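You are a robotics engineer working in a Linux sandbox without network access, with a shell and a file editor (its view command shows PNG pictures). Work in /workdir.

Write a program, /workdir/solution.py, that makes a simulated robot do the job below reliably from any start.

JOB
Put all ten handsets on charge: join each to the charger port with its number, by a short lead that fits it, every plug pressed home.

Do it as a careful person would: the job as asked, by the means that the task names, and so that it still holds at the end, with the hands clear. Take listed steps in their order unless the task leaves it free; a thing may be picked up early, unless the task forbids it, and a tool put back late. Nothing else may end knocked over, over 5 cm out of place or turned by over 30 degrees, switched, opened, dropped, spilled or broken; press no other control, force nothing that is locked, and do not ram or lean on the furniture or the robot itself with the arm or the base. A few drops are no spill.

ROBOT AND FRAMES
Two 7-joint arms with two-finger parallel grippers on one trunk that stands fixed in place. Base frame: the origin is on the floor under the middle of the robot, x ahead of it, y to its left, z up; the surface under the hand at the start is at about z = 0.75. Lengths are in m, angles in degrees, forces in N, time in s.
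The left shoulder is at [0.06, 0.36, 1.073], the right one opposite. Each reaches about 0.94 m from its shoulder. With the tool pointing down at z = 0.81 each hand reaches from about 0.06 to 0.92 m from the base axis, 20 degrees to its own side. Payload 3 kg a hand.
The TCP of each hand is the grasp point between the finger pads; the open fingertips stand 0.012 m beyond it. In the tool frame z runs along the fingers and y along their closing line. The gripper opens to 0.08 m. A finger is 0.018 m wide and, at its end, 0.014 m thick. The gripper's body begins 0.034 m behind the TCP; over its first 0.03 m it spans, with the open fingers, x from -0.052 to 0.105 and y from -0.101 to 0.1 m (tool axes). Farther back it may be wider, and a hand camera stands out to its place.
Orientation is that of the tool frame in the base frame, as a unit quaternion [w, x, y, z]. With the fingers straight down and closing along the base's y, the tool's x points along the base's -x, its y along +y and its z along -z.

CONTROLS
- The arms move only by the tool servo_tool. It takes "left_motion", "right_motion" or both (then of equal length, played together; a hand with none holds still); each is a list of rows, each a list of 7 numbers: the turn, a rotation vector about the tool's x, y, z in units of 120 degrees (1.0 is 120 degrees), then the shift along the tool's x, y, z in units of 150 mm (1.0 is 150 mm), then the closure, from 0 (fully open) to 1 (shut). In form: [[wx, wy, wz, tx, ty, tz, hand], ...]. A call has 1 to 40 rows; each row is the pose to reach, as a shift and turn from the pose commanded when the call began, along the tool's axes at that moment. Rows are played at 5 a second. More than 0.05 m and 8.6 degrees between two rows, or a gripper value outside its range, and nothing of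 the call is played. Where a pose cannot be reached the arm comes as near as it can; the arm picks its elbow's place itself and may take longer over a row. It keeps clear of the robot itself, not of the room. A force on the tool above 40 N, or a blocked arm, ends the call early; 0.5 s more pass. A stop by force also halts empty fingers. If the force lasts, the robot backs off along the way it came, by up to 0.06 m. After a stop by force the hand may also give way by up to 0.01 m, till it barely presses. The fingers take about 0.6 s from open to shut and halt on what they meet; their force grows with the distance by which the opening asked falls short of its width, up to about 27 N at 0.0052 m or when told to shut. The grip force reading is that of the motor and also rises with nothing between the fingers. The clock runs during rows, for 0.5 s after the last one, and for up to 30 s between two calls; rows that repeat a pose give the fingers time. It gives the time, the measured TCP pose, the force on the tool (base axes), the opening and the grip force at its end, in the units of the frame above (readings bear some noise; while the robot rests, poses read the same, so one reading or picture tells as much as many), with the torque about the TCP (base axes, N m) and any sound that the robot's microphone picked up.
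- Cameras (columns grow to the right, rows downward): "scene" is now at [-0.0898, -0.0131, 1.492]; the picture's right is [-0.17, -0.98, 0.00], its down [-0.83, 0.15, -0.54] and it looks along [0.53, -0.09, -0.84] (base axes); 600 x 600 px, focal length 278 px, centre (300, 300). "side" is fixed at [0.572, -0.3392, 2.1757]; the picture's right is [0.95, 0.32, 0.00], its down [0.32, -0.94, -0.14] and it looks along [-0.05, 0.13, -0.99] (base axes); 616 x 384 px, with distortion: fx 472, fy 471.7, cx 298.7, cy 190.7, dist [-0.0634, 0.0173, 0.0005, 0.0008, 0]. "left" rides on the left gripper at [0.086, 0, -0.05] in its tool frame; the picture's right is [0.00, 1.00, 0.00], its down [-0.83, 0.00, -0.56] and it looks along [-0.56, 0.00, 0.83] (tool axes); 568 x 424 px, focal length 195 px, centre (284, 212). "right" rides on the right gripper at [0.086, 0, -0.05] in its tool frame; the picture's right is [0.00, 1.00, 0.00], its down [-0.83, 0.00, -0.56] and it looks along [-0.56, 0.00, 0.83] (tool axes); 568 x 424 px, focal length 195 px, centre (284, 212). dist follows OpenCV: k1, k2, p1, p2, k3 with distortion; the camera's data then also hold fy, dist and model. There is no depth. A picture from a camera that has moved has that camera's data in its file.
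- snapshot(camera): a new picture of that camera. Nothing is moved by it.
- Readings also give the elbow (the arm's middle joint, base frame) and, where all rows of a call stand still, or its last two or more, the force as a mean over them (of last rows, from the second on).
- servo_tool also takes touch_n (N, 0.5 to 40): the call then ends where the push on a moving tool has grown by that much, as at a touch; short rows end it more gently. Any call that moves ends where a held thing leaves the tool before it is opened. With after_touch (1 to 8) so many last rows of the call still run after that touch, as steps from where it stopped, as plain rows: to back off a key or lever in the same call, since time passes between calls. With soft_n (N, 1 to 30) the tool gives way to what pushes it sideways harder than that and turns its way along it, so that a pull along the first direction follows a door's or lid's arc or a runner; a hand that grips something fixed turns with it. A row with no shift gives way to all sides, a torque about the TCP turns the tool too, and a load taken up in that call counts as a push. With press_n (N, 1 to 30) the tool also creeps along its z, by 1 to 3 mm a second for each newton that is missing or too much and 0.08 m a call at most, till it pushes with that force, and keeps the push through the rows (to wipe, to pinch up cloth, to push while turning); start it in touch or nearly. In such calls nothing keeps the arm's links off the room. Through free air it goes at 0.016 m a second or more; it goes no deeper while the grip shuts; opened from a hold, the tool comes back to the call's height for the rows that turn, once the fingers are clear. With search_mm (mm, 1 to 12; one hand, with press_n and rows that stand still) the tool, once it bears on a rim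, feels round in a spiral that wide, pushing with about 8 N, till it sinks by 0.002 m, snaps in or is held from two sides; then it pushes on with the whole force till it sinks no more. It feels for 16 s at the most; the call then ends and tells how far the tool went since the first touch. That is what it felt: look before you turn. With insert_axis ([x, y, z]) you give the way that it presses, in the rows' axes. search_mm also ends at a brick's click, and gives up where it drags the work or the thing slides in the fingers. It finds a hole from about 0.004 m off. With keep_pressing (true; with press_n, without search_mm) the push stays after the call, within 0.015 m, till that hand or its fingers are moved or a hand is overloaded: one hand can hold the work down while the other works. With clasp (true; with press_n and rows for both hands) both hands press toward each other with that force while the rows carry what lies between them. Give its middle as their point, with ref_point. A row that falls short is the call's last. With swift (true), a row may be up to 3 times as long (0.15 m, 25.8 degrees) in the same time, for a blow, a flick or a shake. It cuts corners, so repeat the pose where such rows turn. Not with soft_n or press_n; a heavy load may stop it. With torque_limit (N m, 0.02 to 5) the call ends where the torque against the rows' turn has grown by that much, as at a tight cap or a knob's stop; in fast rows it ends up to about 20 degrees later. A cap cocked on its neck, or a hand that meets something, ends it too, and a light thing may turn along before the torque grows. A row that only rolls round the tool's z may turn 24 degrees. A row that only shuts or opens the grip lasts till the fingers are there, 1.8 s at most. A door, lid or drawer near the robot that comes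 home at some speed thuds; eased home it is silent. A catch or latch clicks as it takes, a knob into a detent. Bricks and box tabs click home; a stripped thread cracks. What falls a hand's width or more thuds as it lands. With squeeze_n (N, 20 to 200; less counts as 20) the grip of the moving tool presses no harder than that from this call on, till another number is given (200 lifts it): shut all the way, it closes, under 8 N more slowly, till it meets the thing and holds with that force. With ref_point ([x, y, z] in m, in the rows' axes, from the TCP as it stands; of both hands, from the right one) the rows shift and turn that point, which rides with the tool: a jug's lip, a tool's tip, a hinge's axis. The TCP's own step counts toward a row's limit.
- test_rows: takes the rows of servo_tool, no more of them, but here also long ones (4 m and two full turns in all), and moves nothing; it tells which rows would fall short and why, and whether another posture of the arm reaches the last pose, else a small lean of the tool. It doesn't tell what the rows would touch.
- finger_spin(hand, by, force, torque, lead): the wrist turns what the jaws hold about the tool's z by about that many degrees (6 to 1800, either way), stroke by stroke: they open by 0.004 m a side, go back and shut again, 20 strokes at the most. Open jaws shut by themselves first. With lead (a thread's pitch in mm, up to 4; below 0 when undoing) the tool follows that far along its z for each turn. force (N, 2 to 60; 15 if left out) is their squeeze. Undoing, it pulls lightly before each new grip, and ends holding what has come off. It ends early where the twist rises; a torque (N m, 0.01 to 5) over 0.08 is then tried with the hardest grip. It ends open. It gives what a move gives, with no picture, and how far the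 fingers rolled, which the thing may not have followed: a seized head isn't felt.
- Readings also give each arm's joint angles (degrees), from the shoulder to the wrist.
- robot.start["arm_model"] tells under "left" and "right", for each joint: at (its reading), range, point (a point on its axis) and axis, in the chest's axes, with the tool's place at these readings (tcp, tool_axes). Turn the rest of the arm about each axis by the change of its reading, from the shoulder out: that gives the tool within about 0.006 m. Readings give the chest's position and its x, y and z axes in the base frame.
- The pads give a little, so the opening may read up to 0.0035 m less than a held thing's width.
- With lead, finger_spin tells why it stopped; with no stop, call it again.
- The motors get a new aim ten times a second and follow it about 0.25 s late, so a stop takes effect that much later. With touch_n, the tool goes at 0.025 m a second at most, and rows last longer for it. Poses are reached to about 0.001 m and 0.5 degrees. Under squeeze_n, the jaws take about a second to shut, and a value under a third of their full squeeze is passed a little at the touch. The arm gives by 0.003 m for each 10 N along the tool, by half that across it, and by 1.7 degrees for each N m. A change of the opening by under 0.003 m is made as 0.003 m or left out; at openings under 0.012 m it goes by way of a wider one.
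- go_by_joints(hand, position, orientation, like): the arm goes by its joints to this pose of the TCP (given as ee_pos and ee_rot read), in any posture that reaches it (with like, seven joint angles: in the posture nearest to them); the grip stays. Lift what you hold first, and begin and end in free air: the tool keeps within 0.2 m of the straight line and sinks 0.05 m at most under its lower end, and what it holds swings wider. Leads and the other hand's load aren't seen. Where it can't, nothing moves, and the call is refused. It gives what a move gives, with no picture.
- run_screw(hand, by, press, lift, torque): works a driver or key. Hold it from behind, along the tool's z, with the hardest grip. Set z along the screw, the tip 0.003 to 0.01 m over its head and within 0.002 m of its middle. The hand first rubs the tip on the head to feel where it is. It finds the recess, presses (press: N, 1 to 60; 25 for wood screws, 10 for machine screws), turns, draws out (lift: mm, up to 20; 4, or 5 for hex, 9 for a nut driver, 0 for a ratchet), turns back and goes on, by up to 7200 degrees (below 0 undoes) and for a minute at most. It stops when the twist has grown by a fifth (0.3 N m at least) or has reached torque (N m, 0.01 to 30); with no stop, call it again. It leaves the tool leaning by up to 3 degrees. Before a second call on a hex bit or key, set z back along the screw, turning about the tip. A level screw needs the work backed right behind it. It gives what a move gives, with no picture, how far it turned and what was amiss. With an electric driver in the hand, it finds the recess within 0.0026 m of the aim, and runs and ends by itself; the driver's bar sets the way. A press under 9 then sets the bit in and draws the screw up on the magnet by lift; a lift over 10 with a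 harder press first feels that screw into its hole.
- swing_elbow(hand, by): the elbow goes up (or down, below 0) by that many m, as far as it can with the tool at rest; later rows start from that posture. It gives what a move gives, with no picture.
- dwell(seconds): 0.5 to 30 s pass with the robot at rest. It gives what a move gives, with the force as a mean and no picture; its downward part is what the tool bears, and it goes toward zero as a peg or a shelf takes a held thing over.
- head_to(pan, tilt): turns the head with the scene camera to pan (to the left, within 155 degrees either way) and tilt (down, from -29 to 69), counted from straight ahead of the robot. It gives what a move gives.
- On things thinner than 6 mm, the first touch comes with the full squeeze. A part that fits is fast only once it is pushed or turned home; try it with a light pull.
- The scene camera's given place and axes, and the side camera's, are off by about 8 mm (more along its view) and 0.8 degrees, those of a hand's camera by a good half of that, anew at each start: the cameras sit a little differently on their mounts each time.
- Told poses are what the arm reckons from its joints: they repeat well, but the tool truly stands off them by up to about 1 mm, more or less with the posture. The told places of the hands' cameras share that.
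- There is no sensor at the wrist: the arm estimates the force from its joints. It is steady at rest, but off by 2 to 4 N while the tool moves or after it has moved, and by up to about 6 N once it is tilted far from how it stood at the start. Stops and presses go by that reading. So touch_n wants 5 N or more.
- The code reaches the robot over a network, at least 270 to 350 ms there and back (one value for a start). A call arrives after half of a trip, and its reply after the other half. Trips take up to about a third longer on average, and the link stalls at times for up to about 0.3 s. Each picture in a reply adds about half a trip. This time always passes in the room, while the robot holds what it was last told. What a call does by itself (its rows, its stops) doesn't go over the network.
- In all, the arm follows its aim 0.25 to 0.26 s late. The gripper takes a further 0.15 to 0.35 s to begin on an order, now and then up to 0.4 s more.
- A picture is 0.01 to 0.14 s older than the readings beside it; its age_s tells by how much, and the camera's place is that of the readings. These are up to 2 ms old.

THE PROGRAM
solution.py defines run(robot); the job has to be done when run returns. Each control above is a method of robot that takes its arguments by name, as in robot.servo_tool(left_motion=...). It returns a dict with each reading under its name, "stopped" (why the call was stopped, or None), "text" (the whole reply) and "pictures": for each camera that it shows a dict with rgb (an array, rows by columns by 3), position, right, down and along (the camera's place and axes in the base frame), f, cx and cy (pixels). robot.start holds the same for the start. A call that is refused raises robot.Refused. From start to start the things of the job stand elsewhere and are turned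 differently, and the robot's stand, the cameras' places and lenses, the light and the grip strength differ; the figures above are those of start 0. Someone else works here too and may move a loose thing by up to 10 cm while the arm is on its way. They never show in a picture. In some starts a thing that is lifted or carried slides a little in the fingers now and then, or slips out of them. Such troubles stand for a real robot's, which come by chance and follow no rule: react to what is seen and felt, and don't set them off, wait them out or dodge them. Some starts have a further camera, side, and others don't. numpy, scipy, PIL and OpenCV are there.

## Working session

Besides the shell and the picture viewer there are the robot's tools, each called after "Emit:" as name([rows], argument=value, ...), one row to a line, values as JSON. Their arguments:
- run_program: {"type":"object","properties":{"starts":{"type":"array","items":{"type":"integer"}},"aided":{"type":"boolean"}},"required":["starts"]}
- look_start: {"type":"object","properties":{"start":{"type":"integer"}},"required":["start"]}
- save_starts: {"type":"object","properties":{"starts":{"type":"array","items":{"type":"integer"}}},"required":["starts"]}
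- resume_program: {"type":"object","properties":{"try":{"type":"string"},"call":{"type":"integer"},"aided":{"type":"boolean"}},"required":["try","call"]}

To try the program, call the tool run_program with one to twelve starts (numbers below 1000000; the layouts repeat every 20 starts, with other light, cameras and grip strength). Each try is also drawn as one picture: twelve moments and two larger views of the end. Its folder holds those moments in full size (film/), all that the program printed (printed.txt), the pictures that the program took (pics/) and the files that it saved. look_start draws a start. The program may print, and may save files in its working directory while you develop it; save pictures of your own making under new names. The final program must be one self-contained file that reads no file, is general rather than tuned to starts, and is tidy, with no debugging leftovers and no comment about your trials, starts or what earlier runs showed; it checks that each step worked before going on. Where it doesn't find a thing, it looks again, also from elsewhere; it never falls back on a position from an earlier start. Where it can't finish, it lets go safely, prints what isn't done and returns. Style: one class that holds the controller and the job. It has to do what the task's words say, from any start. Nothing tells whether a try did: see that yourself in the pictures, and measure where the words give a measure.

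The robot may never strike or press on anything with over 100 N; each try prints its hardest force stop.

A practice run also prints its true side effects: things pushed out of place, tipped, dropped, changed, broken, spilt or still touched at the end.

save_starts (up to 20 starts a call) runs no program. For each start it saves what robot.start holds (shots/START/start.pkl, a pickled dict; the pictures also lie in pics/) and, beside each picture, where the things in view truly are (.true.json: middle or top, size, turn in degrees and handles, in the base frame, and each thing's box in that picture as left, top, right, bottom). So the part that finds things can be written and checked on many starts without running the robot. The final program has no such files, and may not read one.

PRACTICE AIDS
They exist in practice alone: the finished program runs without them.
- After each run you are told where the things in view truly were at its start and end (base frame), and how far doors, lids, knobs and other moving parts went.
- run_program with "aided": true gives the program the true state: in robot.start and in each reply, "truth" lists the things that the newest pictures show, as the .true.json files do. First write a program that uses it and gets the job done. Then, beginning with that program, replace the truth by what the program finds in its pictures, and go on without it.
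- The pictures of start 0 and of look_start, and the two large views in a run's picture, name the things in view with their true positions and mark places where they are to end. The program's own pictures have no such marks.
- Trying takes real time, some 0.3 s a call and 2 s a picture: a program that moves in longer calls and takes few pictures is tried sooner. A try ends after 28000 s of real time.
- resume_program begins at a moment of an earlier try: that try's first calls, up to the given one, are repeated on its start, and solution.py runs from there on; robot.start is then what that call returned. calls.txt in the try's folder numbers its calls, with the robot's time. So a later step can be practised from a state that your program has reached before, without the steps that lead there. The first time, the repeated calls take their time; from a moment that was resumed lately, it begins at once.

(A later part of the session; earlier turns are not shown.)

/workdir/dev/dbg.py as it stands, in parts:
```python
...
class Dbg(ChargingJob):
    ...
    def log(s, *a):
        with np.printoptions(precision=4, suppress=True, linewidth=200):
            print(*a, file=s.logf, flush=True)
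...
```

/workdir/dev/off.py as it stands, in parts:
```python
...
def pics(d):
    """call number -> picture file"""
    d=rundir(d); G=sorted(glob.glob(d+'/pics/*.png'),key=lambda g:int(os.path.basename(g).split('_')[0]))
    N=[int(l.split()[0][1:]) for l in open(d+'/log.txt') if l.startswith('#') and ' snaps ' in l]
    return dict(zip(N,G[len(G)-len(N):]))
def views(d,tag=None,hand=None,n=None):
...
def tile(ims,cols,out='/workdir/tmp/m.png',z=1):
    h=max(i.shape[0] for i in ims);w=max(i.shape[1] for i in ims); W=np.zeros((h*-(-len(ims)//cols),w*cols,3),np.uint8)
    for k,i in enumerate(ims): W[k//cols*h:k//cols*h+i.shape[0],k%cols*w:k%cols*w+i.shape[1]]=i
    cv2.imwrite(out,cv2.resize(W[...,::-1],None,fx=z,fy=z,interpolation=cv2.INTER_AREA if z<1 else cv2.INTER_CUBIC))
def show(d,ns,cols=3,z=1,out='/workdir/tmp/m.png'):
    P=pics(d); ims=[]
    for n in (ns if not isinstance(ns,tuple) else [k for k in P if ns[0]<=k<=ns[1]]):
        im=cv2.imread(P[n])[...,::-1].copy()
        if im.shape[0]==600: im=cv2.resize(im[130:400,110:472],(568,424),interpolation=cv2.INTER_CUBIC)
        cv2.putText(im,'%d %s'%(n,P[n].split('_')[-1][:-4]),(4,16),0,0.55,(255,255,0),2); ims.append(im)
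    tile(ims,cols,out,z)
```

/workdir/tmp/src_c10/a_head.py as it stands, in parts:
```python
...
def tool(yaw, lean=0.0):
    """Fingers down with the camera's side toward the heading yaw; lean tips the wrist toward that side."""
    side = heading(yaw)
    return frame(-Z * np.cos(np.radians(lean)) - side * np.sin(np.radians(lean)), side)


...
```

```bash
cd /workdir; cat src/b_vision.py src/c_kin.py; cat dev/off.py
```

```text
# ---------------------------------------------------------------- vision

def project(view, points):
    q = (np.asarray(points) - view.p) @ view.R
    return q[..., :2] / np.maximum(q[..., 2:], 1e-3) * view.f + view.c


def remounted(view, mount):
    """The view as it truly is, given its camera's shift and turn from the told place."""
    p, R = view.told
    return Thing(**{**vars(view), 'p': p + R @ mount[:3], 'R': R @ Rotation.from_rotvec(mount[3:]).as_matrix()})


def sample(image, pixels, border=0):
    flat = np.asarray(pixels, np.float32).reshape(-1, 2)
    padded = np.resize(flat, (-(-len(flat) // 1024), 1024, 2))
    values = cv2.remap(image, padded, None, cv2.INTER_LINEAR, borderValue=(border,) * 4)
    return values.reshape(-1, *image.shape[2:])[:len(flat)].reshape(pixels.shape[:-1] + image.shape[2:])


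def find_pads(rgb):
    """Pixel centres of the two dark finger pads against a plain ground, or None."""
    grey = cv2.GaussianBlur(rgb.astype(np.float32).mean(2), (0, 0), 0.7)
    top, blobs, square = 245, [], np.ones((5, 5))
    for left, right in ((120, 250), (318, 448)):
        window = grey[top:372, left:right]
        smooth = cv2.blur(window, (15, 15))
        core = np.unravel_index(smooth.argmin(), smooth.shape)
        dark = window < 0.6 * smooth[core] + 0.4 * np.median(window)
        labels = cv2.connectedComponents(cv2.morphologyEx(dark.astype(np.uint8), cv2.MORPH_OPEN, square))[1]
        blob = cv2.morphologyEx((labels == labels[core]).astype(np.uint8), cv2.MORPH_CLOSE, square)
        rows, columns = np.nonzero(blob)
        blobs.append((columns.mean() + left, rows.mean() + top, len(rows)))
    (u0, v0, n0), (u1, v1, n1) = blobs
    sound = abs(v0 - v1) < 6 and abs(n0 - n1) < 0.15 * n0 and 0.033 < n0 / (u1 - u0) ** 2 < 0.056
    return np.array([[u0, v0], [u1, v1]]) if sound else None


def plan_view(view, low, high, z, step):
    """The picture laid flat on the plane at height z: rows run along x, columns along y."""
    xs, ys = np.arange(low[0], high[0], step), np.arange(low[1], high[1], step)
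    points = grid(xs, ys, [z]).reshape(len(xs), len(ys), 3)
    pixels = project(view, points).astype(np.float32)
    rgb = cv2.remap(view.rgb, pixels, None, cv2.INTER_CUBIC)
    seen = cv2.remap(view.clear, pixels, None, cv2.INTER_NEAREST) > 0
    return Thing(rgb=rgb, seen=seen, points=points, low=np.array(low[:2], float), step=step, eye=view.p)


def at(plan, image, points, border=0):
    return sample(image, ((points[..., :2] - plan.low) / plan.step)[..., ::-1], border)


def mark_leads(plan):
    """Give the plan its marks: how white, how black and how unlike the table each point is."""
    rgb = plan.rgb.copy()
    rgb[~plan.seen] = np.median(rgb[plan.seen], 0)
    scale = plan.step / 0.002
    ground = cv2.medianBlur(cv2.resize(rgb, None, fx=scale, fy=scale, interpolation=cv2.INTER_AREA), 29)
    ground = np.log(cv2.resize(ground.astype(np.float32), rgb.shape[1::-1]) + 8)
    change = np.log(cv2.GaussianBlur(rgb.astype(np.float32), (0, 0), 0.6) + 8) - ground
    bluer = change[..., 2] - change[..., :2].mean(2)
    black = np.clip((np.clip(bluer, 0, 0.3) * 0.8 - change.mean(2) - 0.3) / 0.45, 0, 1)
    light = np.clip((change[..., 2] + 0.2) / 0.2, 0, 1)
    reach = np.ones((round(0.025 / plan.step) | 1,) * 2)
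    peak = cv2.dilate(cv2.GaussianBlur(bluer * light * plan.seen, (0, 0), 0.0012 / plan.step), reach)
    neutral = np.clip((bluer / np.clip(cv2.blur(peak, reach.shape), 0.09, 0.3) - 0.25) / 0.5, 0, 1)
    white = neutral * light
    plan.marks = np.dstack([white, black, np.maximum(neutral, black)]) * plan.seen[..., None].astype(np.float32)
    plan.anything = plan.marks[..., 2].copy()
    plan.thick = cv2.morphologyEx(plan.anything, cv2.MORPH_OPEN, cv2.getStructuringElement(cv2.MORPH_ELLIPSE, (7, 7)))


def plug_pattern(kind, on_edge, colour):
    """Sample points (along, across; from the middle of the body) and their weight for each mark. Seen aslant, a
    plug shows its sides: so also how far each point then moves outward, and how high over the middle it lies."""
    length, width, thick, tip, tip_width, tip_thick = np.array(PLUGS[kind]) * 1000
    if on_edge:
        width, thick, tip_width, tip_thick = thick, width, tip_thick, tip_width
    end, half, tip_half, own = length / 2, width / 2, tip_width / 2, COLOURS.index(colour)

    def band(u0, u1, v0, v1, mark, weight, spread, lift=(0, 0)):
        us = np.linspace(u0, u1, max(2, round((u1 - u0) / 3.5) + 1))
        vs = np.linspace(v0, v1, max(2, round((v1 - v0) / 2.5) + 1))
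        points = grid(us, np.r_[-vs, vs])
        weights = np.tile(np.eye(3)[mark] * weight / len(points), (len(points), 1))
        return points / 1000, weights, np.sign(points) * spread / 2000, np.ones_like(points) * lift / 2000

    parts = [band(1 - end, end - 1, 0.5, half - 0.7, own, 0.35, (0, 0), (thick, thick)),
             band(1 - end, end - 1, half - 2, half - 0.7, own, 0.3, (0, thick), (thick, 0)),
             band(0.7 - end, 2.5 - end, 0.5, half - 0.7, own, 0.08, (thick, 0)),
             band(-end - 22, -end - 1, 0.1, 0.7, own, 0.15, (0, 0)),
             band(end + 1, end + tip - 0.7, 0.1, max(tip_half - 1, 0.3), 2, 0.12, (tip_thick, 0)),
             band(-end, end, half + 0.7, half + 3, own, -0.6, (0, thick)),
             band(-end - 6, -end - 0.7, 3.5, max(half, 5), own, -0.3, (thick, 0)),
             band(-end - 22, -end - 8, 4.5, 7, own, -0.1, (0, 0)),
             band(end + tip + 0.7, end + tip + 4, 0.1, half, own, -0.25, (tip_thick, 0)),
             band(end + 0.7, end + tip, tip_half + 1.5, half + 2, own, -0.1, (thick, tip_thick))]
    return [np.vstack(column) for column in zip(*parts)]


def placed(poses, offsets):
    """Where points given along and across a thing lie, for each of its poses (x, y, heading in degrees)."""
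    c, s = np.cos(np.radians(poses[:, 2:])), np.sin(np.radians(poses[:, 2:]))
    u, v = offsets[..., 0], offsets[..., 1]
    return np.stack([poses[:, :1] + c * u - s * v, poses[:, 1:2] + s * u + c * v], -1)


def shapes_of(colours):
    return [(kind, on_edge, colour) for colour in colours for kind in (colour, 'wide') for on_edge in (False, True)]


def find_plugs(plan, shapes, least):
    """The plugs of these shapes (kind, on edge, colour) in a marked plan, best match first."""
    found = []
    stride, size = round(0.003 / plan.step), round(0.005 / plan.step) | 1
    for kind, on_edge, colour in shapes:
        offsets, weights, spread, lift = plug_pattern(kind, on_edge, colour)
        height = PLUGS[kind][1 if on_edge else 2] / 2

        def rate(poses):
            slant = (poses[:, :2] - plan.eye[:2]) / (plan.eye[2] - TABLE)
            own_slant = placed(np.c_[0 * slant, -poses[:, 2]], slant[:, None])
            points = placed(poses, offsets + spread * np.abs(own_slant) + lift * own_slant)
            points = points + slant[:, None] * (height + TABLE - plan.points[0, 0, 2])
            return at(plan, plan.marks, points).reshape(len(poses), -1) @ weights.ravel()

        solid = cv2.blur(plan.marks[..., COLOURS.index(colour)], (size, size))[::stride, ::stride]
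        seeds = plan.points[::stride, ::stride][solid > 0.55][:1500, :2]
        if not len(seeds):
            continue
        poses = [np.c_[seeds, np.full(len(seeds), yaw)] for yaw in range(0, 360, 15)]
        poses, scores = np.vstack(poses), np.concatenate([rate(p) for p in poses])
        for _ in range(16):
            if not len(poses) or scores.max() < least - 0.15:
                break
            pose = poses[scores.argmax()]
            far = np.linalg.norm(poses[:, :2] - pose[:2], axis=1) > 0.008
            poses, scores = poses[far], scores[far]
            trials = [pose, pose + [0, 0, 180]]
            for reach in (1.5, 1.5, 0.7, 0.3):
                moves = grid(*[np.arange(-2, 3)] * 3) * [0.001, 0.001, 3] * reach
                trials = [(t + moves)[rate(t + moves).argmax()] for t in trials]
            results = rate(np.array(trials))
            x, y, yaw = trials[results.argmax()]
            middle = np.array([x, y, TABLE + height])
            found.append(Thing(kind=kind, on_edge=on_edge, colour=colour, score=results.max(), yaw=yaw % 360,
                               middle=middle, face=middle + heading(yaw) * PLUGS[kind][0] / 2, plan=plan))
    kept = []
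    for plug in sorted(found, key=lambda p: -p.score):
        if plug.score > least and all(np.linalg.norm(plug.middle - k.middle) > 0.011 for k in kept):
            plug.cable = follow_cable(plan, plug)
            kept.append(plug)
    return kept


def follow_cable(plan, plug):
    """Poses (x, y, heading) every CABLE_STEP along the cable from a plug's rear, as far as it can be followed."""
    mark = np.ascontiguousarray(plan.marks[..., COLOURS.index(plug.colour)])
    ahead = np.arange(1, 7) * 0.002
    line, flanks = grid(ahead, [0]), grid(ahead, [-0.005, 0.005])
    rear = plug.middle - heading(plug.yaw) * (PLUGS[plug.kind][0] / 2 + 0.004)
    pose, path, misses = np.array([*rear[:2], plug.yaw + 180]), [], 0
    bends = np.arange(-30, 31, 5)
    while len(path) < 56 and misses < 3:
        poses = pose + np.outer(bends, [0, 0, 1])
        scores = at(plan, mark, placed(poses, line)).mean(1) - 0.5 * at(plan, mark, placed(poses, flanks)).mean(1)
        best = (scores - 0.004 * np.abs(bends)).argmax()
        pose = poses[best] + heading(poses[best, 2]) * CABLE_STEP
        misses = misses + 1 if scores[best] < 0.22 else 0
        path.append(pose)
    return np.reshape(path[:len(path) - misses], (-1, 3))


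def course(plug):
    """Points on the bench along a plug and its cable."""
    points = np.vstack([plug.face[:2], plug.middle[:2], plug.cable[:, :2]])
    return np.c_[points, np.full(len(points), TABLE)]


def covered(plug):
    """The points at which a cable of the other colour passes over a plug's lead."""
    points, own = course(plug)[1:], COLOURS.index(plug.colour)
    points = np.vstack([points[:-1] + np.diff(points, axis=0) * share for share in np.arange(0, 1, 0.2)] + [points])
    marks = at(plug.plan, plug.plan.marks, points)
    return points[marks[:, 1 - own] - marks[:, own] > 0.5]


def contact(plug, other):
    """Over what length two plugs' cables run together: much for the ends of one lead, a little where leads cross."""
    return CABLE_STEP * (distances(course(plug), course(other)) < 0.005).sum()


def one_lead(plug, other):
    """Whether these are two ends of one lead, or two sightings of one end."""
    same = np.linalg.norm(plug.middle - other.middle) < 0.01
    return plug.colour == other.colour and (same or contact(plug, other) > 0.05)


def distances(points, others):
    """How far each point lies from the nearest of the others, seen from above."""
    return np.linalg.norm(points[:, None, :2] - others[:, :2], axis=2).min(1, initial=1.0)


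def clutter(plan, grip):
    """How much lies under the open fingers at a grip, or between them beside what they are to take."""
    p, R = grip.pose
    across = np.arange(0.0005, grip.opening / 2 + 0.018, 0.001)
    offsets = grid(np.arange(-0.011, 0.0115, 0.001), np.r_[-across[::-1], across], [0.008])
    own = (abs(offsets[:, 1]) < grip.opening / 2 + 0.001) & (abs(offsets @ R.T @ grip.across) < grip.half + 0.005)
    marks = (at(plan, plan.thick if grip.lift else plan.anything, p + offsets @ R.T) * ~own).reshape(23, -1)
    return 14 * max(0, cv2.blur(marks, (4, 4)).max() - 0.4) + np.clip(marks - 0.3, 0, 1).sum() / 31


def table_likeness(plan):
    """1 where the plan is about as light and as yellow as the table, 0 where it is far darker or greyer."""
    log = np.log(cv2.GaussianBlur(plan.rgb.astype(np.float32), (0, 0), 1.0) + 8)
    light, yellow = log.mean(2), log[..., :2].mean(2) - log[..., 2]
    ahead = plan.seen & (np.abs(plan.points[..., :2] - [0.48, -0.1]) < [0.2, 0.35]).all(2)
    table = ahead & (light > np.median(light[ahead]))
    return np.minimum(np.clip((light - np.median(light[table]) + 0.8) / 0.35, 0, 1),
                      np.clip((yellow - np.median(yellow[table]) + 0.18) / 0.1, 0, 1))


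def find_charger(view):
    """Rough (x, y, heading in degrees) of the middle of the row of ports: a dark bar on the light table."""
    plan = plan_view(view, (0.1, -0.7), (0.9, 0.5), (TABLE + PORT_Z) / 2, 0.002)
    light = table_likeness(plan)
    end = PITCH * (COUNT - 1) / 2 + 0.025
    along, deep = np.linspace(-end + 0.01, end - 0.01, 16), [-0.02, -0.008, 0.004]
    pairs = [(grid([-0.045, -0.034], along), grid([-0.022, 0.008], along))]
    pairs += [(grid(deep, [s * (end + 0.006), s * (end + 0.03)]), grid(deep, [s * (end - 0.006), s * (end - 0.03)]))
              for s in (-1, 1)]

    def rate(poses):
        steps = np.array([at(plan, light, placed(poses, outer)).mean(1) - at(plan, light, placed(poses, inner)).mean(1)
                          for outer, inner in pairs])
        return steps.min(0) + 0.5 * steps.mean(0)

    poses = grid(np.arange(0.3, 0.7, 0.006), np.arange(-0.35, 0.15, 0.008), np.arange(-12, 13, 3))
    poses = poses[rate(poses).argmax()] + grid(*[np.arange(-4, 5)] * 3) * [0.0015, 0.002, 0.5]
    scores = rate(poses)
    return poses[scores.argmax()] if scores.max() > 0.7 else None


def hole_plan(view, low, high, z, kind):
    """A plan whose score tells how much darker a hole of this kind would be there than each of its four sides."""
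    plan = plan_view(view, low, high, z, 0.0004)
    light = np.log(plan.rgb.max(2).astype(np.float32) + 12)
    half_x, half_y = np.array(HOLES[kind]) / 2
    x, y = np.meshgrid(*[np.arange(-24, 25) * plan.step] * 2, indexing='ij')

    def mean(area):
        return cv2.filter2D(light, -1, area.astype(np.float32) / area.sum())

    sides = [mean((s * u > a) & (s * u < a + 0.0016) & (np.abs(v) < b))
             for u, v, a, b in ((x, y, half_x, 0.7 * half_y), (y, x, half_y, 0.8 * half_x)) for s in (-1, 1)]
    inside = mean((np.abs(x) < half_x - 0.0004) & (np.abs(y) < half_y - 0.0005))
    score = 0.6 * np.min(sides, 0) + 0.4 * np.mean(sides, 0) - inside
    plan.score = cv2.GaussianBlur(score, (0, 0), 1.5) * plan.seen
    return plan


def best_hole(plan, point, reach):
    """The best scoring point of a hole plan within reach of point, and its score (0 on the window's border)."""
    offsets = grid(*[np.linspace(-reach, reach, 41)] * 2)
    scores = at(plan, plan.score, point[:2] + offsets)
    offset = offsets[scores.argmax()]
    return np.r_[point[:2] + offset, plan.points[0, 0, 2]], scores.max() * (np.abs(offset).max() < reach)


def port_row():
    return np.c_[np.zeros(COUNT), PITCH * ((COUNT - 1) / 2 - np.arange(COUNT))]


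def find_ports(view, rough):
    """Sightings (index, point) of the charger's ports near a rough (x, y, heading)."""
    plan = hole_plan(view, rough[:2] - [0.08, 0.22], rough[:2] + [0.08, 0.22], PORT_Z, 'wide')
    blurred = cv2.GaussianBlur(np.clip(plan.score, 0, 0.3), (0, 0), 2)
    poses = rough + grid(np.arange(-0.012, 0.0125, 0.001), np.arange(-0.018, 0.0185, 0.001), np.arange(-5, 5.1, 0.25))
    rows = placed(poses, port_row())
    row = rows[at(plan, blurred, rows).sum(1).argmax()]
    holes = [best_hole(plan, point, 0.003) for point in row]
    return [(i, point) for i, (point, score) in enumerate(holes) if score > 0.08]


# ---------------------------------------------------------------- arms

HAND_POINTS = np.vstack([box_points(*box) for box in HAND_BOXES])


def finger_points(opening):
    return grid([-0.009, 0.009], np.outer([-1, 1], opening / 2 + np.array([0, 0.016])).ravel(), [-0.03, -0.01, 0.012])


def arm_chain(model, chest, side):
    axes = np.array(model['axis'], float)
    return Thing(side=side, at=np.radians(model['at']), limits=np.array(model['range'], float),
                 points=np.array(model['point']) + chest, axes=axes / np.linalg.norm(axes, axis=1)[:, None],
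                 tcp=np.array(model['tcp']) + chest, R=np.array(model['tool_axes'], float).T)


def forward(arm, q):
    """The tool's pose, and each joint's point and axis, at the joint angles q (radians)."""
    R, t, points, axes = np.eye(3), np.zeros(3), [], []
    for point, axis, change in zip(arm.points, arm.axes, q - arm.at):
        points.append(R @ point + t)
        axes.append(R @ axis)
        R = R @ cv2.Rodrigues(axis * change)[0]
        t = points[-1] - R @ point
    return R @ arm.tcp + t, R @ arm.R, np.array(points), np.array(axes)


def swing(arm, p):
    """How far the arm is swung toward the other one when its tool is at p, in degrees."""
    return np.degrees(np.arctan2(arm.side * (arm.points[0, 1] - p[1]), p[0] - arm.points[0, 0]))


def tilt_and_yaw(arm, pose):
    """The tool's tilt (a rotation vector) and its camera's heading, wound the way that the wrist must wind."""
    p, R = pose
    tilt = Rotation.align_vectors([R[:, 2]], [-Z])[0]
    x, y, _ = tilt.inv().apply(R[:, 0])
    return np.r_[tilt.as_rotvec(), wound(np.degrees(np.arctan2(y, x)), arm.side * (135 - swing(arm, p)))]


def posture(arm, pose):
    """The elbow-up joint angles (degrees) and joint points for a tool pose, or None where there are none."""
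    p, R = pose
    swung = swing(arm, p)
    q = np.radians([0.8 * swung, 0, 0.2 * swung, 130, 0, 55, arm.side * tilt_and_yaw(arm, pose)[3] - 180 + swung])
    for _ in range(25):
        tcp, axes_now, points, axes = forward(arm, q)
        miss = np.r_[p - tcp, 0.3 * cv2.Rodrigues(R @ axes_now.T)[0].ravel()]
        if np.linalg.norm(miss) < 5e-4:
            return wound(np.degrees(q), arm.limits.mean(1)), points
        J = np.vstack([np.cross(axes, tcp - points).T, 0.3 * axes.T])
        step = J.T @ np.linalg.solve(J @ J.T + 2e-4 * np.eye(6), miss)
        q = q + step * min(1, 0.4 / np.abs(step).max())
    return None


def route(arm, start, via, end, step=0.046):
    """Evenly spaced poses from start through the points via to end, turning the way that the wrist allows."""
    points = np.array([start[0], *via, end[0]])
    gone = np.r_[0, np.cumsum(np.linalg.norm(np.diff(points, axis=0), axis=1))]
    first, last = tilt_and_yaw(arm, start), tilt_and_yaw(arm, end)
    degrees = np.linalg.norm(np.r_[np.degrees(last - first)[:3], last[3] - first[3]])
    way = []
    for share in np.linspace(0, 1, int(max(gone[-1] / step, degrees / 7.6)) + 2)[1:]:
        *tilt, yaw = first + (last - first) * share
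        way.append((np.array([np.interp(share * gone[-1], gone, column) for column in points.T]),
                    Rotation.from_rotvec(tilt).as_matrix() @ tool(yaw)))
    return way
import pickle,glob,json,time,sys,os,copy,traceback
exec(''.join(open(f).read() for f in sorted(glob.glob('/workdir/src/[a-y]_*.py')))+open('/workdir/dev/dbg.py').read())
np.set_printoptions(precision=4,suppress=True,linewidth=170)
def rundir(d):
    d=str(d); g=glob.glob(f'/workdir/runs/{d}') or sorted(glob.glob(f'/workdir/runs/{d.zfill(3)}_*')); return g[0]
def draw(plan,plugs,z=1.0):
    im=plan.rgb.copy(); im[~plan.seen]//=2; im=cv2.resize(im,None,fx=z,fy=z,interpolation=cv2.INTER_CUBIC)
    for p in plugs:
        L,w,t,tip=PLUGS[p.kind][:4]; h=(t if p.on_edge else w)/2+0.002
        o=np.array([[0,h],[tip+0.002,0],[0,-h],[-L,-h],[-L,h]])
        q=((placed(np.array([[*p.face[:2],p.yaw]]),o)[0]-plan.low)/plan.step+0.5)[:,::-1]*z-0.5
        col=(255,0,0) if p.kind=='wide' else (0,0,255)
        cv2.polylines(im,[np.round(q*8).astype(np.int32)],True,col,1,cv2.LINE_AA,3)
        for c in p.cable: cv2.circle(im,tuple(int(v) for v in (c[:2]-plan.low)[::-1]/plan.step*z),1,(0,200,0),-1)
        cv2.putText(im,'%d%s'%(p.score*100,'e' if p.on_edge else ''),tuple(int(v) for v in q[3]+[6,0]),0,0.4,col,1)
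    return im
def pics(d):
    """call number -> picture file"""
    d=rundir(d); G=sorted(glob.glob(d+'/pics/*.png'),key=lambda g:int(os.path.basename(g).split('_')[0]))
    N=[int(l.split()[0][1:]) for l in open(d+'/log.txt') if l.startswith('#') and ' snaps ' in l]
    return dict(zip(N,G[len(G)-len(N):]))
def views(d,tag=None,hand=None,n=None):
    out=[]; P=pics(d); d=rundir(d)
    for f in sorted(glob.glob(d+'/v*.pkl')):
        k=int(f[-8:-4])
        if n is not None and k not in np.atleast_1d(n): continue
        v=Thing(**pickle.load(open(f,'rb'))); v.n=k; v.run=d
        if (tag and v.tag not in tag.split()) or (hand and v.hand!=hand): continue
        v.file=P[k]; v.rgb=cv2.imread(v.file)[...,::-1].copy(); c=np.zeros(v.rgb.shape[:2],np.uint8); c[2:v.clear+2,2:-2]=1; v.clear=c
        out.append(v)
    return out
def job(v=None,start=0):
    j=ChargingJob(Thing(start=pickle.load(open(f'/workdir/shots/{start}/start.pkl','rb'))))
    if v is not None: j.origin,j.yaw=v.origin,v.yaw
    return j
def tile(ims,cols,out='/workdir/tmp/m.png',z=1):
    h=max(i.shape[0] for i in ims);w=max(i.shape[1] for i in ims); W=np.zeros((h*-(-len(ims)//cols),w*cols,3),np.uint8)
    for k,i in enumerate(ims): W[k//cols*h:k//cols*h+i.shape[0],k%cols*w:k%cols*w+i.shape[1]]=i
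    cv2.imwrite(out,cv2.resize(W[...,::-1],None,fx=z,fy=z,interpolation=cv2.INTER_AREA if z<1 else cv2.INTER_CUBIC))
def show(d,ns,cols=3,z=1,out='/workdir/tmp/m.png'):
    P=pics(d); ims=[]
    for n in (ns if not isinstance(ns,tuple) else [k for k in P if ns[0]<=k<=ns[1]]):
        im=cv2.imread(P[n])[...,::-1].copy()
        if im.shape[0]==600: im=cv2.resize(im[130:400,110:472],(568,424),interpolation=cv2.INTER_CUBIC)
        cv2.putText(im,'%d %s'%(n,P[n].split('_')[-1][:-4]),(4,16),0,0.55,(255,255,0),2); ims.append(im)
    tile(ims,cols,out,z)
```

```bash
cd /workdir; python3 - <<'E'
exec(open('/workdir/dev/off.py').read())
show('029_start3',(290,320),3,0.9)
E
sed -n 884p runs/029_start3/log.txt; sed -n '/^#591 /,/^#606 /p' runs/029_start3/log.txt | cut -c1-400
```

```text
#602 t=1376.9 r=1462 servo left_=10 press=20 searc=5 | p=[0.4309, -0.0947, 0.8057] w=0.0083 F=[-2.4, -2.3, 5.4] q=[46, 30, 4, 122, -52, 24, 97] STOP  10 (left hand): the force on the tool passed its limit at 91 N (the readings are from after the stop) the left : [0.0025, 0.0013, 0.0013]
#591 t=1344.1 r=1387 snaps camer=left 
>> lay_anew [<slot 4> -0.090]
#592 t=1347.6 r=1389 servo left_=9 | p=[0.3852, -0.0969, 1.0596] w=0.0265 F=[-0.5, 1.4, 0.5] q=[23, -2, 35, 126, -22, 47, 71] 
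#593 t=1349.3 r=1390 go_by hand=left | p=[0.3854, -0.0968, 1.0595] w=0.0265 F=[-0.8, 2.2, 0.7] q=[44, -2, 14, 126, -22, 47, 72] 
#594 t=1351.0 r=1391 servo left_=4 | p=[0.3864, -0.0959, 0.9103] w=0.0265 F=[-0.2, 2.9, 1.8] q=[45, 13, 11, 130, -39, 31, 88] 
#595 t=1356.9 r=1404 servo touch=14 left_=14 | p=[0.4282, -0.0966, 0.797] w=0.0265 F=[-1.7, 2.1, 4.0] q=[47, 31, 3, 122, -51, 22, 97] 
#596 t=1358.6 r=1409 servo left_=1 | p=[0.4282, -0.0966, 0.7974] w=0.0077 F=[-2.1, 2.7, 4.0] q=[48, 31, 3, 122, -51, 22, 97] 
#597 t=1364.2 r=1423 servo left_=23 | p=[0.3379, 0.0642, 1.1072] w=0.0088 F=[0.4, 0.5, 1.1] q=[48, -34, 3, 150, -17, 52, 60]  heard: pop
>>> seat_wide [left <slot 4> -0.090]
#598 t=1365.5 r=1425 servo left_=2 | p=[0.3384, 0.0639, 1.0483] w=0.0088 F=[0.2, 0.8, 3.3] q=[46, -30, 4, 156, -19, 42, 64] 
#599 t=1369.5 r=1433 servo left_=16 | p=[0.4279, -0.097, 0.8173] w=0.0088 F=[-1.2, 2.2, 1.4] q=[45, 28, 6, 123, -51, 23, 96] 
>>>> press_home [left [ 0.4319 -0.0968  0.779 ] 180]
#600 t=1369.5 r=1435 snaps camer=left 
#601 t=1371.5 r=1440 servo left_=2 | p=[0.4278, -0.0969, 0.8117] w=0.0085 F=[-0.4, 3.7, 0.8] q=[45, 29, 5, 123, -51, 23, 97] 
#602 t=1376.9 r=1462 servo left_=10 press=20 searc=5 | p=[0.4309, -0.0947, 0.8057] w=0.0083 F=[-2.4, -2.3, 5.4] q=[46, 30, 4, 122, -52, 24, 97] STOP  10 (left hand): the force on the tool passed its limit at 91 N (the readings are from after the stop) the left : [0.0025, 0.0013, 0.0013]
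#603 t=1378.3 r=1469 servo left_=3 | p=[0.4311, -0.093, 0.8156] w=0.0077 F=[-3.1, 0.9, 0.3] q=[45, 29, 5, 123, -50, 25, 96] 
#604 t=1379.5 r=1475 servo left_=2 | p=[0.4278, -0.0956, 0.811] w=0.0080 F=[-1.0, 6.1, 4.3] q=[53, 29, -2, 123, -65, 23, 112] 
#605 t=1397.0 r=1545 servo left_=10 press=10 searc=5 | p=[0.4249, -0.0933, 0.8125] w=0.0083 F=[6.8, -4.7, 7.7] q=[54, 28, -3, 124, -67, 22, 114]  the left : [-0.0029, 0.0018, 0.0023]
#606 t=1398.1 r=1548 servo left_=1 | p=[0.4249, -0.093, 0.8126] w=0.0083 F=[7.8, -6.6, 1.0] q=[54, 28, -3, 124, -67, 22, 114] 
```

View /workdir/tmp/m.png

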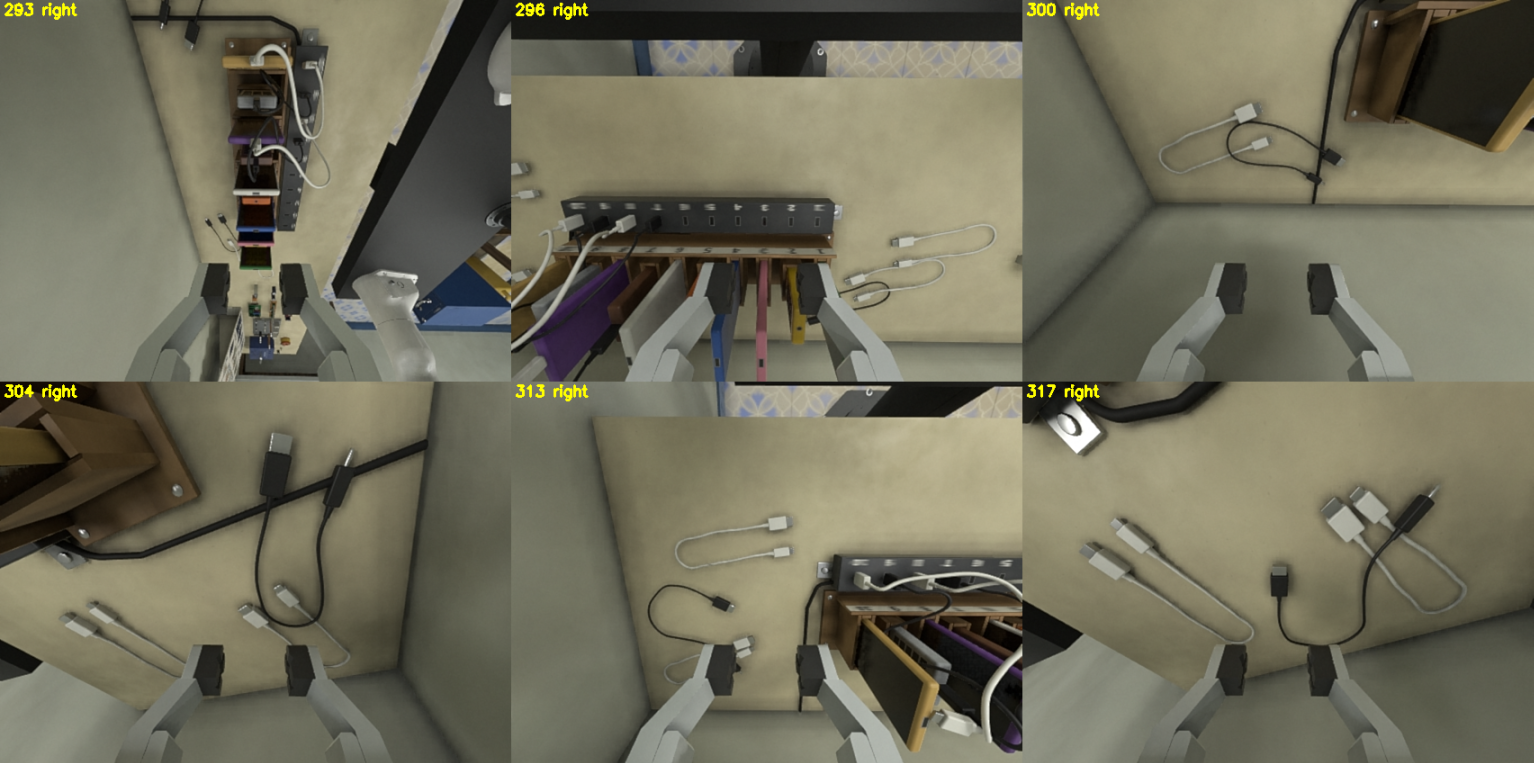

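```bash
cd /workdir; python3 - <<'E'
exec(open('/workdir/dev/off.py').read())
for v in views('029_start3',n=[296,300,304,313,317]):
    print(v.n, v.tool[0], v.tool[1][:,0], [(t['name'],t['centre'],t.get('tilt')) for t in v.truth if t['centre'][2]>0.77 and 'plug' in t['name']])
print(v.origin,v.yaw)
P=pics('029_start3')
ims=[]
for n,(x0,y0,x1,y1) in ((293,(200,20,400,220)),(296,(0,190,200,390)),(313,(368,180,568,380))):
    im=cv2.imread(P[n])[...,::-1][y0:y1,x0:x1]; ims.append(cv2.resize(im,None,fx=2.6,fy=2.6,interpolation=cv2.INTER_CUBIC))
tile(ims,3)
E
ls runs/029_start3/film; sed -n 305,312p runs/029_start3/calls.txt | cut -c1-300
```

```text
296 [ 0.395  -0.055   0.9436] [-0.9395 -0.002   0.3426] [('wide black plug', [0.433, -0.286, 0.79], 2), ('round-pin black plug', [0.508, -0.286, 0.883], 0), ('wide white plug', [0.432, -0.324, 0.79], 0), ('narrow white plug', [0.508, -0.324, 0.914], 0)]
300 [ 0.5924 -0.4426  0.9507] [-1.    -0.002 -0.   ] [('wide black plug', [0.433, -0.286, 0.79], 2), ('round-pin black plug', [0.508, -0.286, 0.883], 0), ('wide white plug', [0.432, -0.324, 0.79], 0), ('narrow white plug', [0.508, -0.324, 0.914], 0)]
304 [ 0.57   -0.4309  0.8393] [0.3599 0.933  0.0011] [('wide black plug', [0.433, -0.286, 0.79], 2), ('round-pin black plug', [0.508, -0.286, 0.883], 0), ('wide white plug', [0.432, -0.324, 0.79], 0), ('narrow white plug', [0.508, -0.324, 0.914], 0)]
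313 [ 0.4353 -0.4441  0.9335] [-0.9395 -0.0003  0.3426] [('wide black plug', [0.433, -0.286, 0.79], 2), ('round-pin black plug', [0.508, -0.286, 0.884], 0), ('wide white plug', [0.432, -0.324, 0.79], 0), ('narrow white plug', [0.505, -0.305, 0.905], 86)]
317 [ 0.4862 -0.5013  0.8388] [0.4526 0.8917 0.    ] [('wide black plug', [0.433, -0.286, 0.79], 2), ('round-pin black plug', [0.508, -0.286, 0.884], 0), ('wide white plug', [0.432, -0.324, 0.79], 0), ('narrow white plug', [0.505, -0.305, 0.905], 86)]
[ 0.4318 -0.1538  0.    ] -0.07387425854216861
00_0s.png
01_54s.png
02_146s.png
03_234s.png
04_368s.png
05_579s.png
06_884s.png
07_1090s.png
08_1344s.png
09_1658s.png
10_2283s.png
11_2404s.png
305 694.4 s servo_tool
306 696.6 s servo_tool
307 698.1 s servo_tool
308 702.1 s servo_tool
309 703.6 s servo_tool
310 706.4 s servo_tool
311 709.7 s go_by_joints
312 711.2 s servo_tool
```

View /workdir/tmp/m.png

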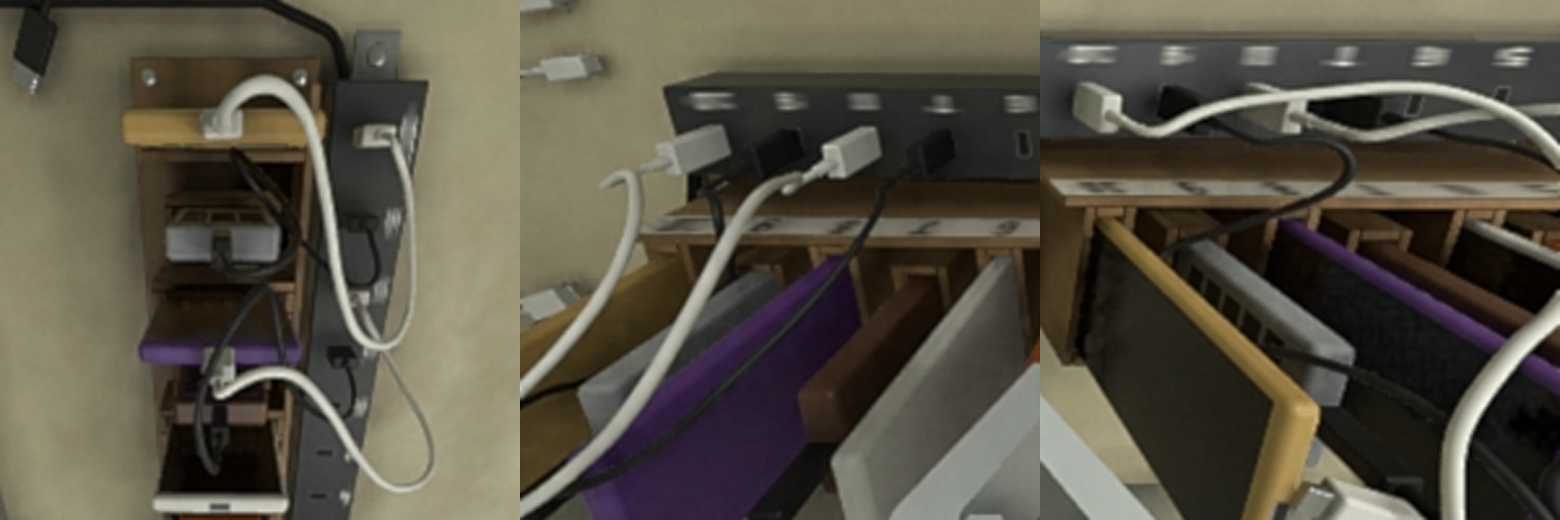

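```bash
cd /workdir; python3 - <<'E'
import glob,re
for f in sorted(glob.glob('runs/0[12]*/log.txt')):
    ctx='';ctx2='';n=0
    for l in open(f):
        if l.startswith('>'): 
            ctx=l.strip()[:60]
            if re.match(r'>+ (plug_in|lay_anew|fetch|set_down|lay_out|recover|seat_wide)',l): ctx2=l.strip().split()[1]+' '+' '.join(l.split()[2:4])
            if l.startswith('> plug_in_small'): n+=1
        if l.startswith('#') and ('pop' in l or 'thud' in l or re.search(r'limit at \d+',l)):
            m=re.search(r'limit at (\d+)',l)
            if 'pop' in l and ctx2.startswith('lay_anew') and not m: continue
            print(f[5:-8],ctx2,'|',ctx[:30],'|',re.sub(r' q=\[[^\]]*\]','',l.strip())[:95], m.group(0) if m else '', l[l.find('heard'):].strip() if 'heard' in l else '')
    print(f[5:-8],n,end='; ')
E
```

```text
010_start10 0; 010_start11 0; 010_start2 0; 010_start5 0; 010_start6 0; 010_start9 0; 011_start0 0; 012_start0 0; 013_start0 1; 014_start0 0; 014_start5 1; 014_start9 0; 015_start0 4; 015_start5 5; 015_start9 fetch [<b wide | >>>> look_closely [left <b wid | #41 t=86.9 r=74 servo left_=34 | p=[0.2928, -0.4394, 0.9617] w=0.0000 F=[0.4, -0.3, 1.9] STOP    heard: thud
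015_start9 fetch [<b wide | >>>> look_closely [right <b wi | #248 t=636.4 r=704 servo right=1 | p=[0.2882, -0.0283, 0.7703] w=0.0264 F=[-0.3, 0.9, -0.1] STO limit at 40 
015_start9 4; 016_start0 0; 017_start0 0; 018_start0 11; 018_start2 5; 018_start3 plug_in_small [<slot 8>] | >> press_home [right [ 0.5083  | #255 t=717.5 r=831 servo right=10 | p=[0.504, -0.2423, 0.9148] w=0.0262 F=[-2.2, 1.0, -0.4] STO limit at 40 
018_start3 6; 018_start7 1; 019_start1 5; 019_start12 set_down [left <slot | >> set_down [left <slot 3>] | #824 t=1978.9 r=2524 go_by hand=left | p=[0.36, 0.4, 1.4001] w=0.0262 F=[1.2, -1.0, 1.8]  heard  heard: thud, thud, thud, thud
019_start12 7; 019_start3 set_down [left <slot | >> set_down [left <slot 5>] | #458 t=1125.9 r=1467 servo left_=19 | p=[0.2976, 0.0262, 0.7862] w=0.0075 F=[-1.5, 1.1, -0.3]    heard: pop
019_start3 set_down [right <slot | >> set_down [right <slot 6>] | #530 t=1285.9 r=1634 servo right=1 | p=[0.3507, -0.0107, 1.076] w=0.0260 F=[-1.5, 1.7, -1.2]  h  heard: thud
019_start3 set_down [right <slot | >> set_down [right <slot 6>] | #531 t=1289.5 r=1641 servo right=5 | p=[0.348, -0.0077, 1.0906] w=0.0260 F=[-1.1, 0.6, -0.7] ST  heard: thud
019_start3 fetch [<w wide | >>>> look_closely [right <w wi | #554 t=1344.4 r=1703 servo right=34 | p=[0.3643, -0.4341, 0.9128] w=0.0000 F=[-1.4, 1.2, -0.7]   heard: thud
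019_start3 set_down [right <slot | >> set_down [right <slot 6>] | #608 t=1474.5 r=1902 servo right=1 | p=[0.3316, -0.0705, 1.1012] w=0.0262 F=[-3.0, 0.0, -0.1]    heard: thud
019_start3 fetch [<w wide | >>>> look_closely [left <w wid | #629 t=1530.2 r=1960 servo left_=12 | p=[0.3256, 0.1188, 1.0028] w=0.0000 F=[2.3, 1.1, 1.9] STO  heard: thud
019_start3 9; 019_start5 5; 020_start1 0; 020_start12 0; 021_start1 0; 021_start10 0; 021_start11 0; 021_start13 0; 021_start14 0; 021_start15 0; 021_start16 0; 021_start17 0; 021_start18 0; 021_start4 0; 021_start6 0; 021_start8 fetch [<b wide | >> look_closely [right <b wide | #56 t=134.3 r=165 servo right=35 | p=[0.4316, 0.0793, 1.0604] w=0.0000 F=[-1.3, -1.1, 2.3]  hea  heard: thud, thud, thud
021_start8 0; 022_start1 plug_in_small [<slot 10>] | >> find_free_end [<slot 10>] | #157 t=373.7 r=515 servo left_=6 | p=[0.3596, -0.316, 1.0606] w=0.0262 F=[0.3, -0.2, 0.6]  hear  heard: thud, thud
022_start1 plug_in_wide [<slot 10>] | >> hand_over [right] | #224 t=561.7 r=839 servo left_=9 | p=[0.3523, -0.0049, 1.0852] w=0.0317 F=[0.9, 0.7, 2.7]  hear  heard: thud
022_start1 6; 022_start13 1; 022_start2 12; 022_start4 fetch [<b wide | >>>> look_closely [left <b wid | #392 t=960.1 r=1426 servo left_=16 | p=[0.5452, 0.1238, 1.0595] w=0.0323 F=[-0.5, 0.2, -1.1]  h  heard: thud
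022_start4 set_down [right <slot | >> set_down [right <slot 5>] | #508 t=1267.9 r=1892 servo right=4 | p=[0.308, 0.0154, 1.0601] w=0.0262 F=[0.0, 1.9, -1.8]  hea  heard: thud
022_start4 7; 023_start4  |  | #6 t=179.9 r=27 servo left_=6 | p=[0.4286, -0.2866, 0.8236] w=0.0073 F=[-0.1, -1.6, 0.3]  heard  heard: pop
023_start4  |  | #13 t=202.1 r=67 servo left_=6 | p=[0.4251, -0.2863, 0.8117] w=0.0075 F=[0.0, 0.1, 1.8]  heard:  heard: pop
023_start4  |  | #20 t=222.0 r=106 servo left_=6 | p=[0.4299, -0.2862, 0.8124] w=0.0075 F=[1.0, 0.6, -0.2]  hear  heard: pop
023_start4  |  | #27 t=243.2 r=141 servo left_=6 | p=[0.425, -0.2869, 0.8122] w=0.0075 F=[0.8, 0.7, 1.0]  heard:  heard: pop
023_start4  |  | #30 t=259.6 r=164 servo left_=18 press=22 | p=[0.4279, -0.2866, 0.793] w=0.0077 F=[2.1, 1.9, 1. limit at 40 heard: snap
023_start4  |  | #34 t=266.1 r=171 servo left_=6 | p=[0.4286, -0.2868, 0.8242] w=0.0073 F=[0.2, 0.1, 1.2]  heard  heard: pop
023_start4  |  | #45 t=315.1 r=261 servo left_=6 | p=[0.4236, -0.2821, 0.8062] w=0.0075 F=[0.9, -0.4, 1.5]  hear  heard: pop
023_start4 0; 024_start4  |  | #7 t=178.2 r=29 servo left_=6 | p=[0.428, -0.2875, 0.8244] w=0.0068 F=[0.6, -0.6, 1.1]  heard:   heard: pop
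024_start4 0; 025_start4  |  | #7 t=178.3 r=19 servo left_=9 | p=[0.4276, -0.2872, 0.8307] w=0.0075 F=[0.4, -0.7, 0.0]  heard:  heard: pop
025_start4  |  | #14 t=192.4 r=38 servo left_=9 | p=[0.4273, -0.2869, 0.8291] w=0.0075 F=[2.3, -1.1, 0.7]  heard  heard: pop
025_start4  |  | #33 t=235.5 r=127 servo left_=9 | p=[0.4282, -0.2867, 0.8294] w=0.0075 F=[0.7, -0.2, 0.6]  hear  heard: pop
025_start4  |  | #42 t=261.5 r=179 servo left_=9 | p=[0.4258, -0.2873, 0.8283] w=0.0075 F=[1.8, 0.9, 1.7]  heard  heard: pop
025_start4  |  | #63 t=309.9 r=271 servo left_=9 | p=[0.4276, -0.2871, 0.8294] w=0.0075 F=[0.1, 0.0, 0.2]  heard  heard: pop
025_start4  |  | #78 t=359.9 r=358 servo left_=14 press=20 | p=[0.429, -0.2861, 0.7927] w=0.0075 F=[0.6, 1.5, -0 limit at 40 heard: snap
025_start4  |  | #83 t=367.6 r=375 servo left_=9 | p=[0.4268, -0.287, 0.8297] w=0.0075 F=[0.7, 1.5, -0.9]  heard  heard: pop
025_start4  |  | #94 t=395.6 r=432 servo left_=9 | p=[0.4258, -0.2863, 0.8289] w=0.0075 F=[0.4, 0.5, -0.2]  hear  heard: pop
025_start4  |  | #115 t=452.2 r=537 servo left_=9 | p=[0.4277, -0.2864, 0.8289] w=0.0075 F=[1.2, 0.4, 0.9]  hear  heard: pop
025_start4  |  | #134 t=497.9 r=618 servo left_=9 | p=[0.4281, -0.2861, 0.8291] w=0.0075 F=[-0.5, -0.4, 0.8]  he  heard: pop
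025_start4  |  | #143 t=517.5 r=659 servo left_=9 | p=[0.4282, -0.2876, 0.8301] w=0.0077 F=[0.6, 1.5, -1.2]  hea  heard: pop
025_start4  |  | #152 t=544.2 r=714 servo left_=9 | p=[0.4286, -0.2861, 0.8297] w=0.0075 F=[-0.7, 0.6, -0.8]  he  heard: pop
025_start4  |  | #159 t=571.6 r=775 servo left_=9 | p=[0.4251, -0.2866, 0.8274] w=0.0075 F=[0.5, -0.1, 1.0]  hea  heard: pop
025_start4  |  | #178 t=616.3 r=848 servo left_=9 | p=[0.4281, -0.2861, 0.8295] w=0.0075 F=[0.5, 0.0, -0.7]  hea  heard: pop
025_start4 0; 026_start10 11; 026_start13 fetch [<b wide | >>>> scan [right front] | #46 t=97.2 r=93 servo right=22 | p=[0.5256, -0.4834, 1.0602] w=0.0323 F=[-1.1, 0.8, -0.6]  hear  heard: thud, thud
026_start13 fetch [<w wide | >>>> look_closely [right <w wi | #712 t=1726.0 r=3322 servo right=28 | p=[0.4155, -0.2816, 0.9352] w=0.0000 F=[-0.9, 0.2, -0.2]   heard: thud
026_start13 plug_in_wide [<slot 1>] | >>>> scan [left back 1] | #884 t=2091.5 r=4143 servo left_=5 | p=[0.748, 0.0177, 1.0468] w=0.0320 F=[-1.2, -0.2, 0.7] STO limit at 40 
026_start13 plug_in_wide [<slot 1>] | >>>> scan [left back 1] | #917 t=2157.5 r=4263 servo left_=5 | p=[0.7476, 0.0161, 0.9768] w=0.0320 F=[-3.5, 0.1, -0.9] ST limit at 40 
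026_start13 plug_in_wide [<slot 1>] | >>>> scan [right back 1] | #957 t=2239.7 r=4403 servo right=5 | p=[0.7478, -0.5434, 1.0359] w=0.0320 F=[-2.6, 0.4, 2.4] ST limit at 40 
026_start13 plug_in_wide [<slot 1>] | >>>> scan [right back 1] | #1052 t=2430.4 r=4715 servo right=5 | p=[0.7478, -0.5447, 0.977] w=0.0320 F=[-0.6, 1.2, -0.4] S limit at 40 
026_start13 10; 026_start6 6; 026_start7 fetch [<b black | >>>> look_closely [left <b bla | #270 t=636.7 r=957 servo left_=21 | p=[0.3133, -0.2967, 0.8373] w=0.0348 F=[-2.7, 0.0, -0.1]  h  heard: pop
026_start7 6; 027_start11 10; 027_start13 11; 027_start17 12; 027_start6 fetch [<w wide | >>>> look_closely [left <w wid | #768 t=1669.5 r=2553 servo left_=26 | p=[0.3912, 0.1391, 1.0997] w=0.0000 F=[0.9, -0.9, 0.3] ST  heard: thud
027_start6 fetch [<w wide | >>>> look_closely [right <w wi | #806 t=1744.9 r=2623 servo right=19 | p=[0.3077, -0.0376, 0.9597] w=0.0000 F=[0.6, -0.8, -2.3]   heard: thud
027_start6 12; 028_start17 0; 029_start1 lay_anew [<slot 6> | >> lay_anew [<slot 6> -0.090] | #618 t=1469.2 r=1638 servo left_=22 | p=[0.4176, -0.1493, 0.8438] w=0.0070 F=[-1.2, 0.6, 1.2] S limit at 126 heard: pop
029_start1 16; 029_start12 fetch [<b wide | >>>> look_closely [right <b wi | #177 t=376.9 r=399 servo touch=14 right=8 | p=[0.7209, -0.4432, 0.7706] w=0.0479 F=[0.7, 0.5, 0  heard: pop
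029_start12 recover [<slot 7>] | > recover [<slot 7>] | #201 t=432.5 r=451 servo left_=1 | p=[0.3601, 0.3999, 1.4002] w=0.0321 F=[-0.7, -0.6, -0.4]  he  heard: thud, thud, thud
029_start12 6; 029_start19 12; 029_start3 fetch [<b wide | >>>> look_closely [right <b wi | #308 t=702.1 r=749 servo right=12 | p=[0.447, -0.5816, 0.7706] w=0.0020 F=[0.2, 0.4, 0.2]  hear  heard: pop
029_start3 seat_wide [left <slot | >>>> press_home [left [ 0.4319 | #602 t=1376.9 r=1462 servo left_=10 press=20 searc=5 | p=[0.4309, -0.0947, 0.8057] w=0.0083 F=[ limit at 91 
029_start3 11; 029_start4 seat_wide [left <slot | >>> press_home [left [ 0.4321  | #774 t=1811.4 r=2153 servo left_=9 | p=[0.3775, -0.0584, 0.9326] w=0.0264 F=[1.7, 1.4, -0.2]  h  heard: pop
029_start4 13; 029_start9 10; 
```

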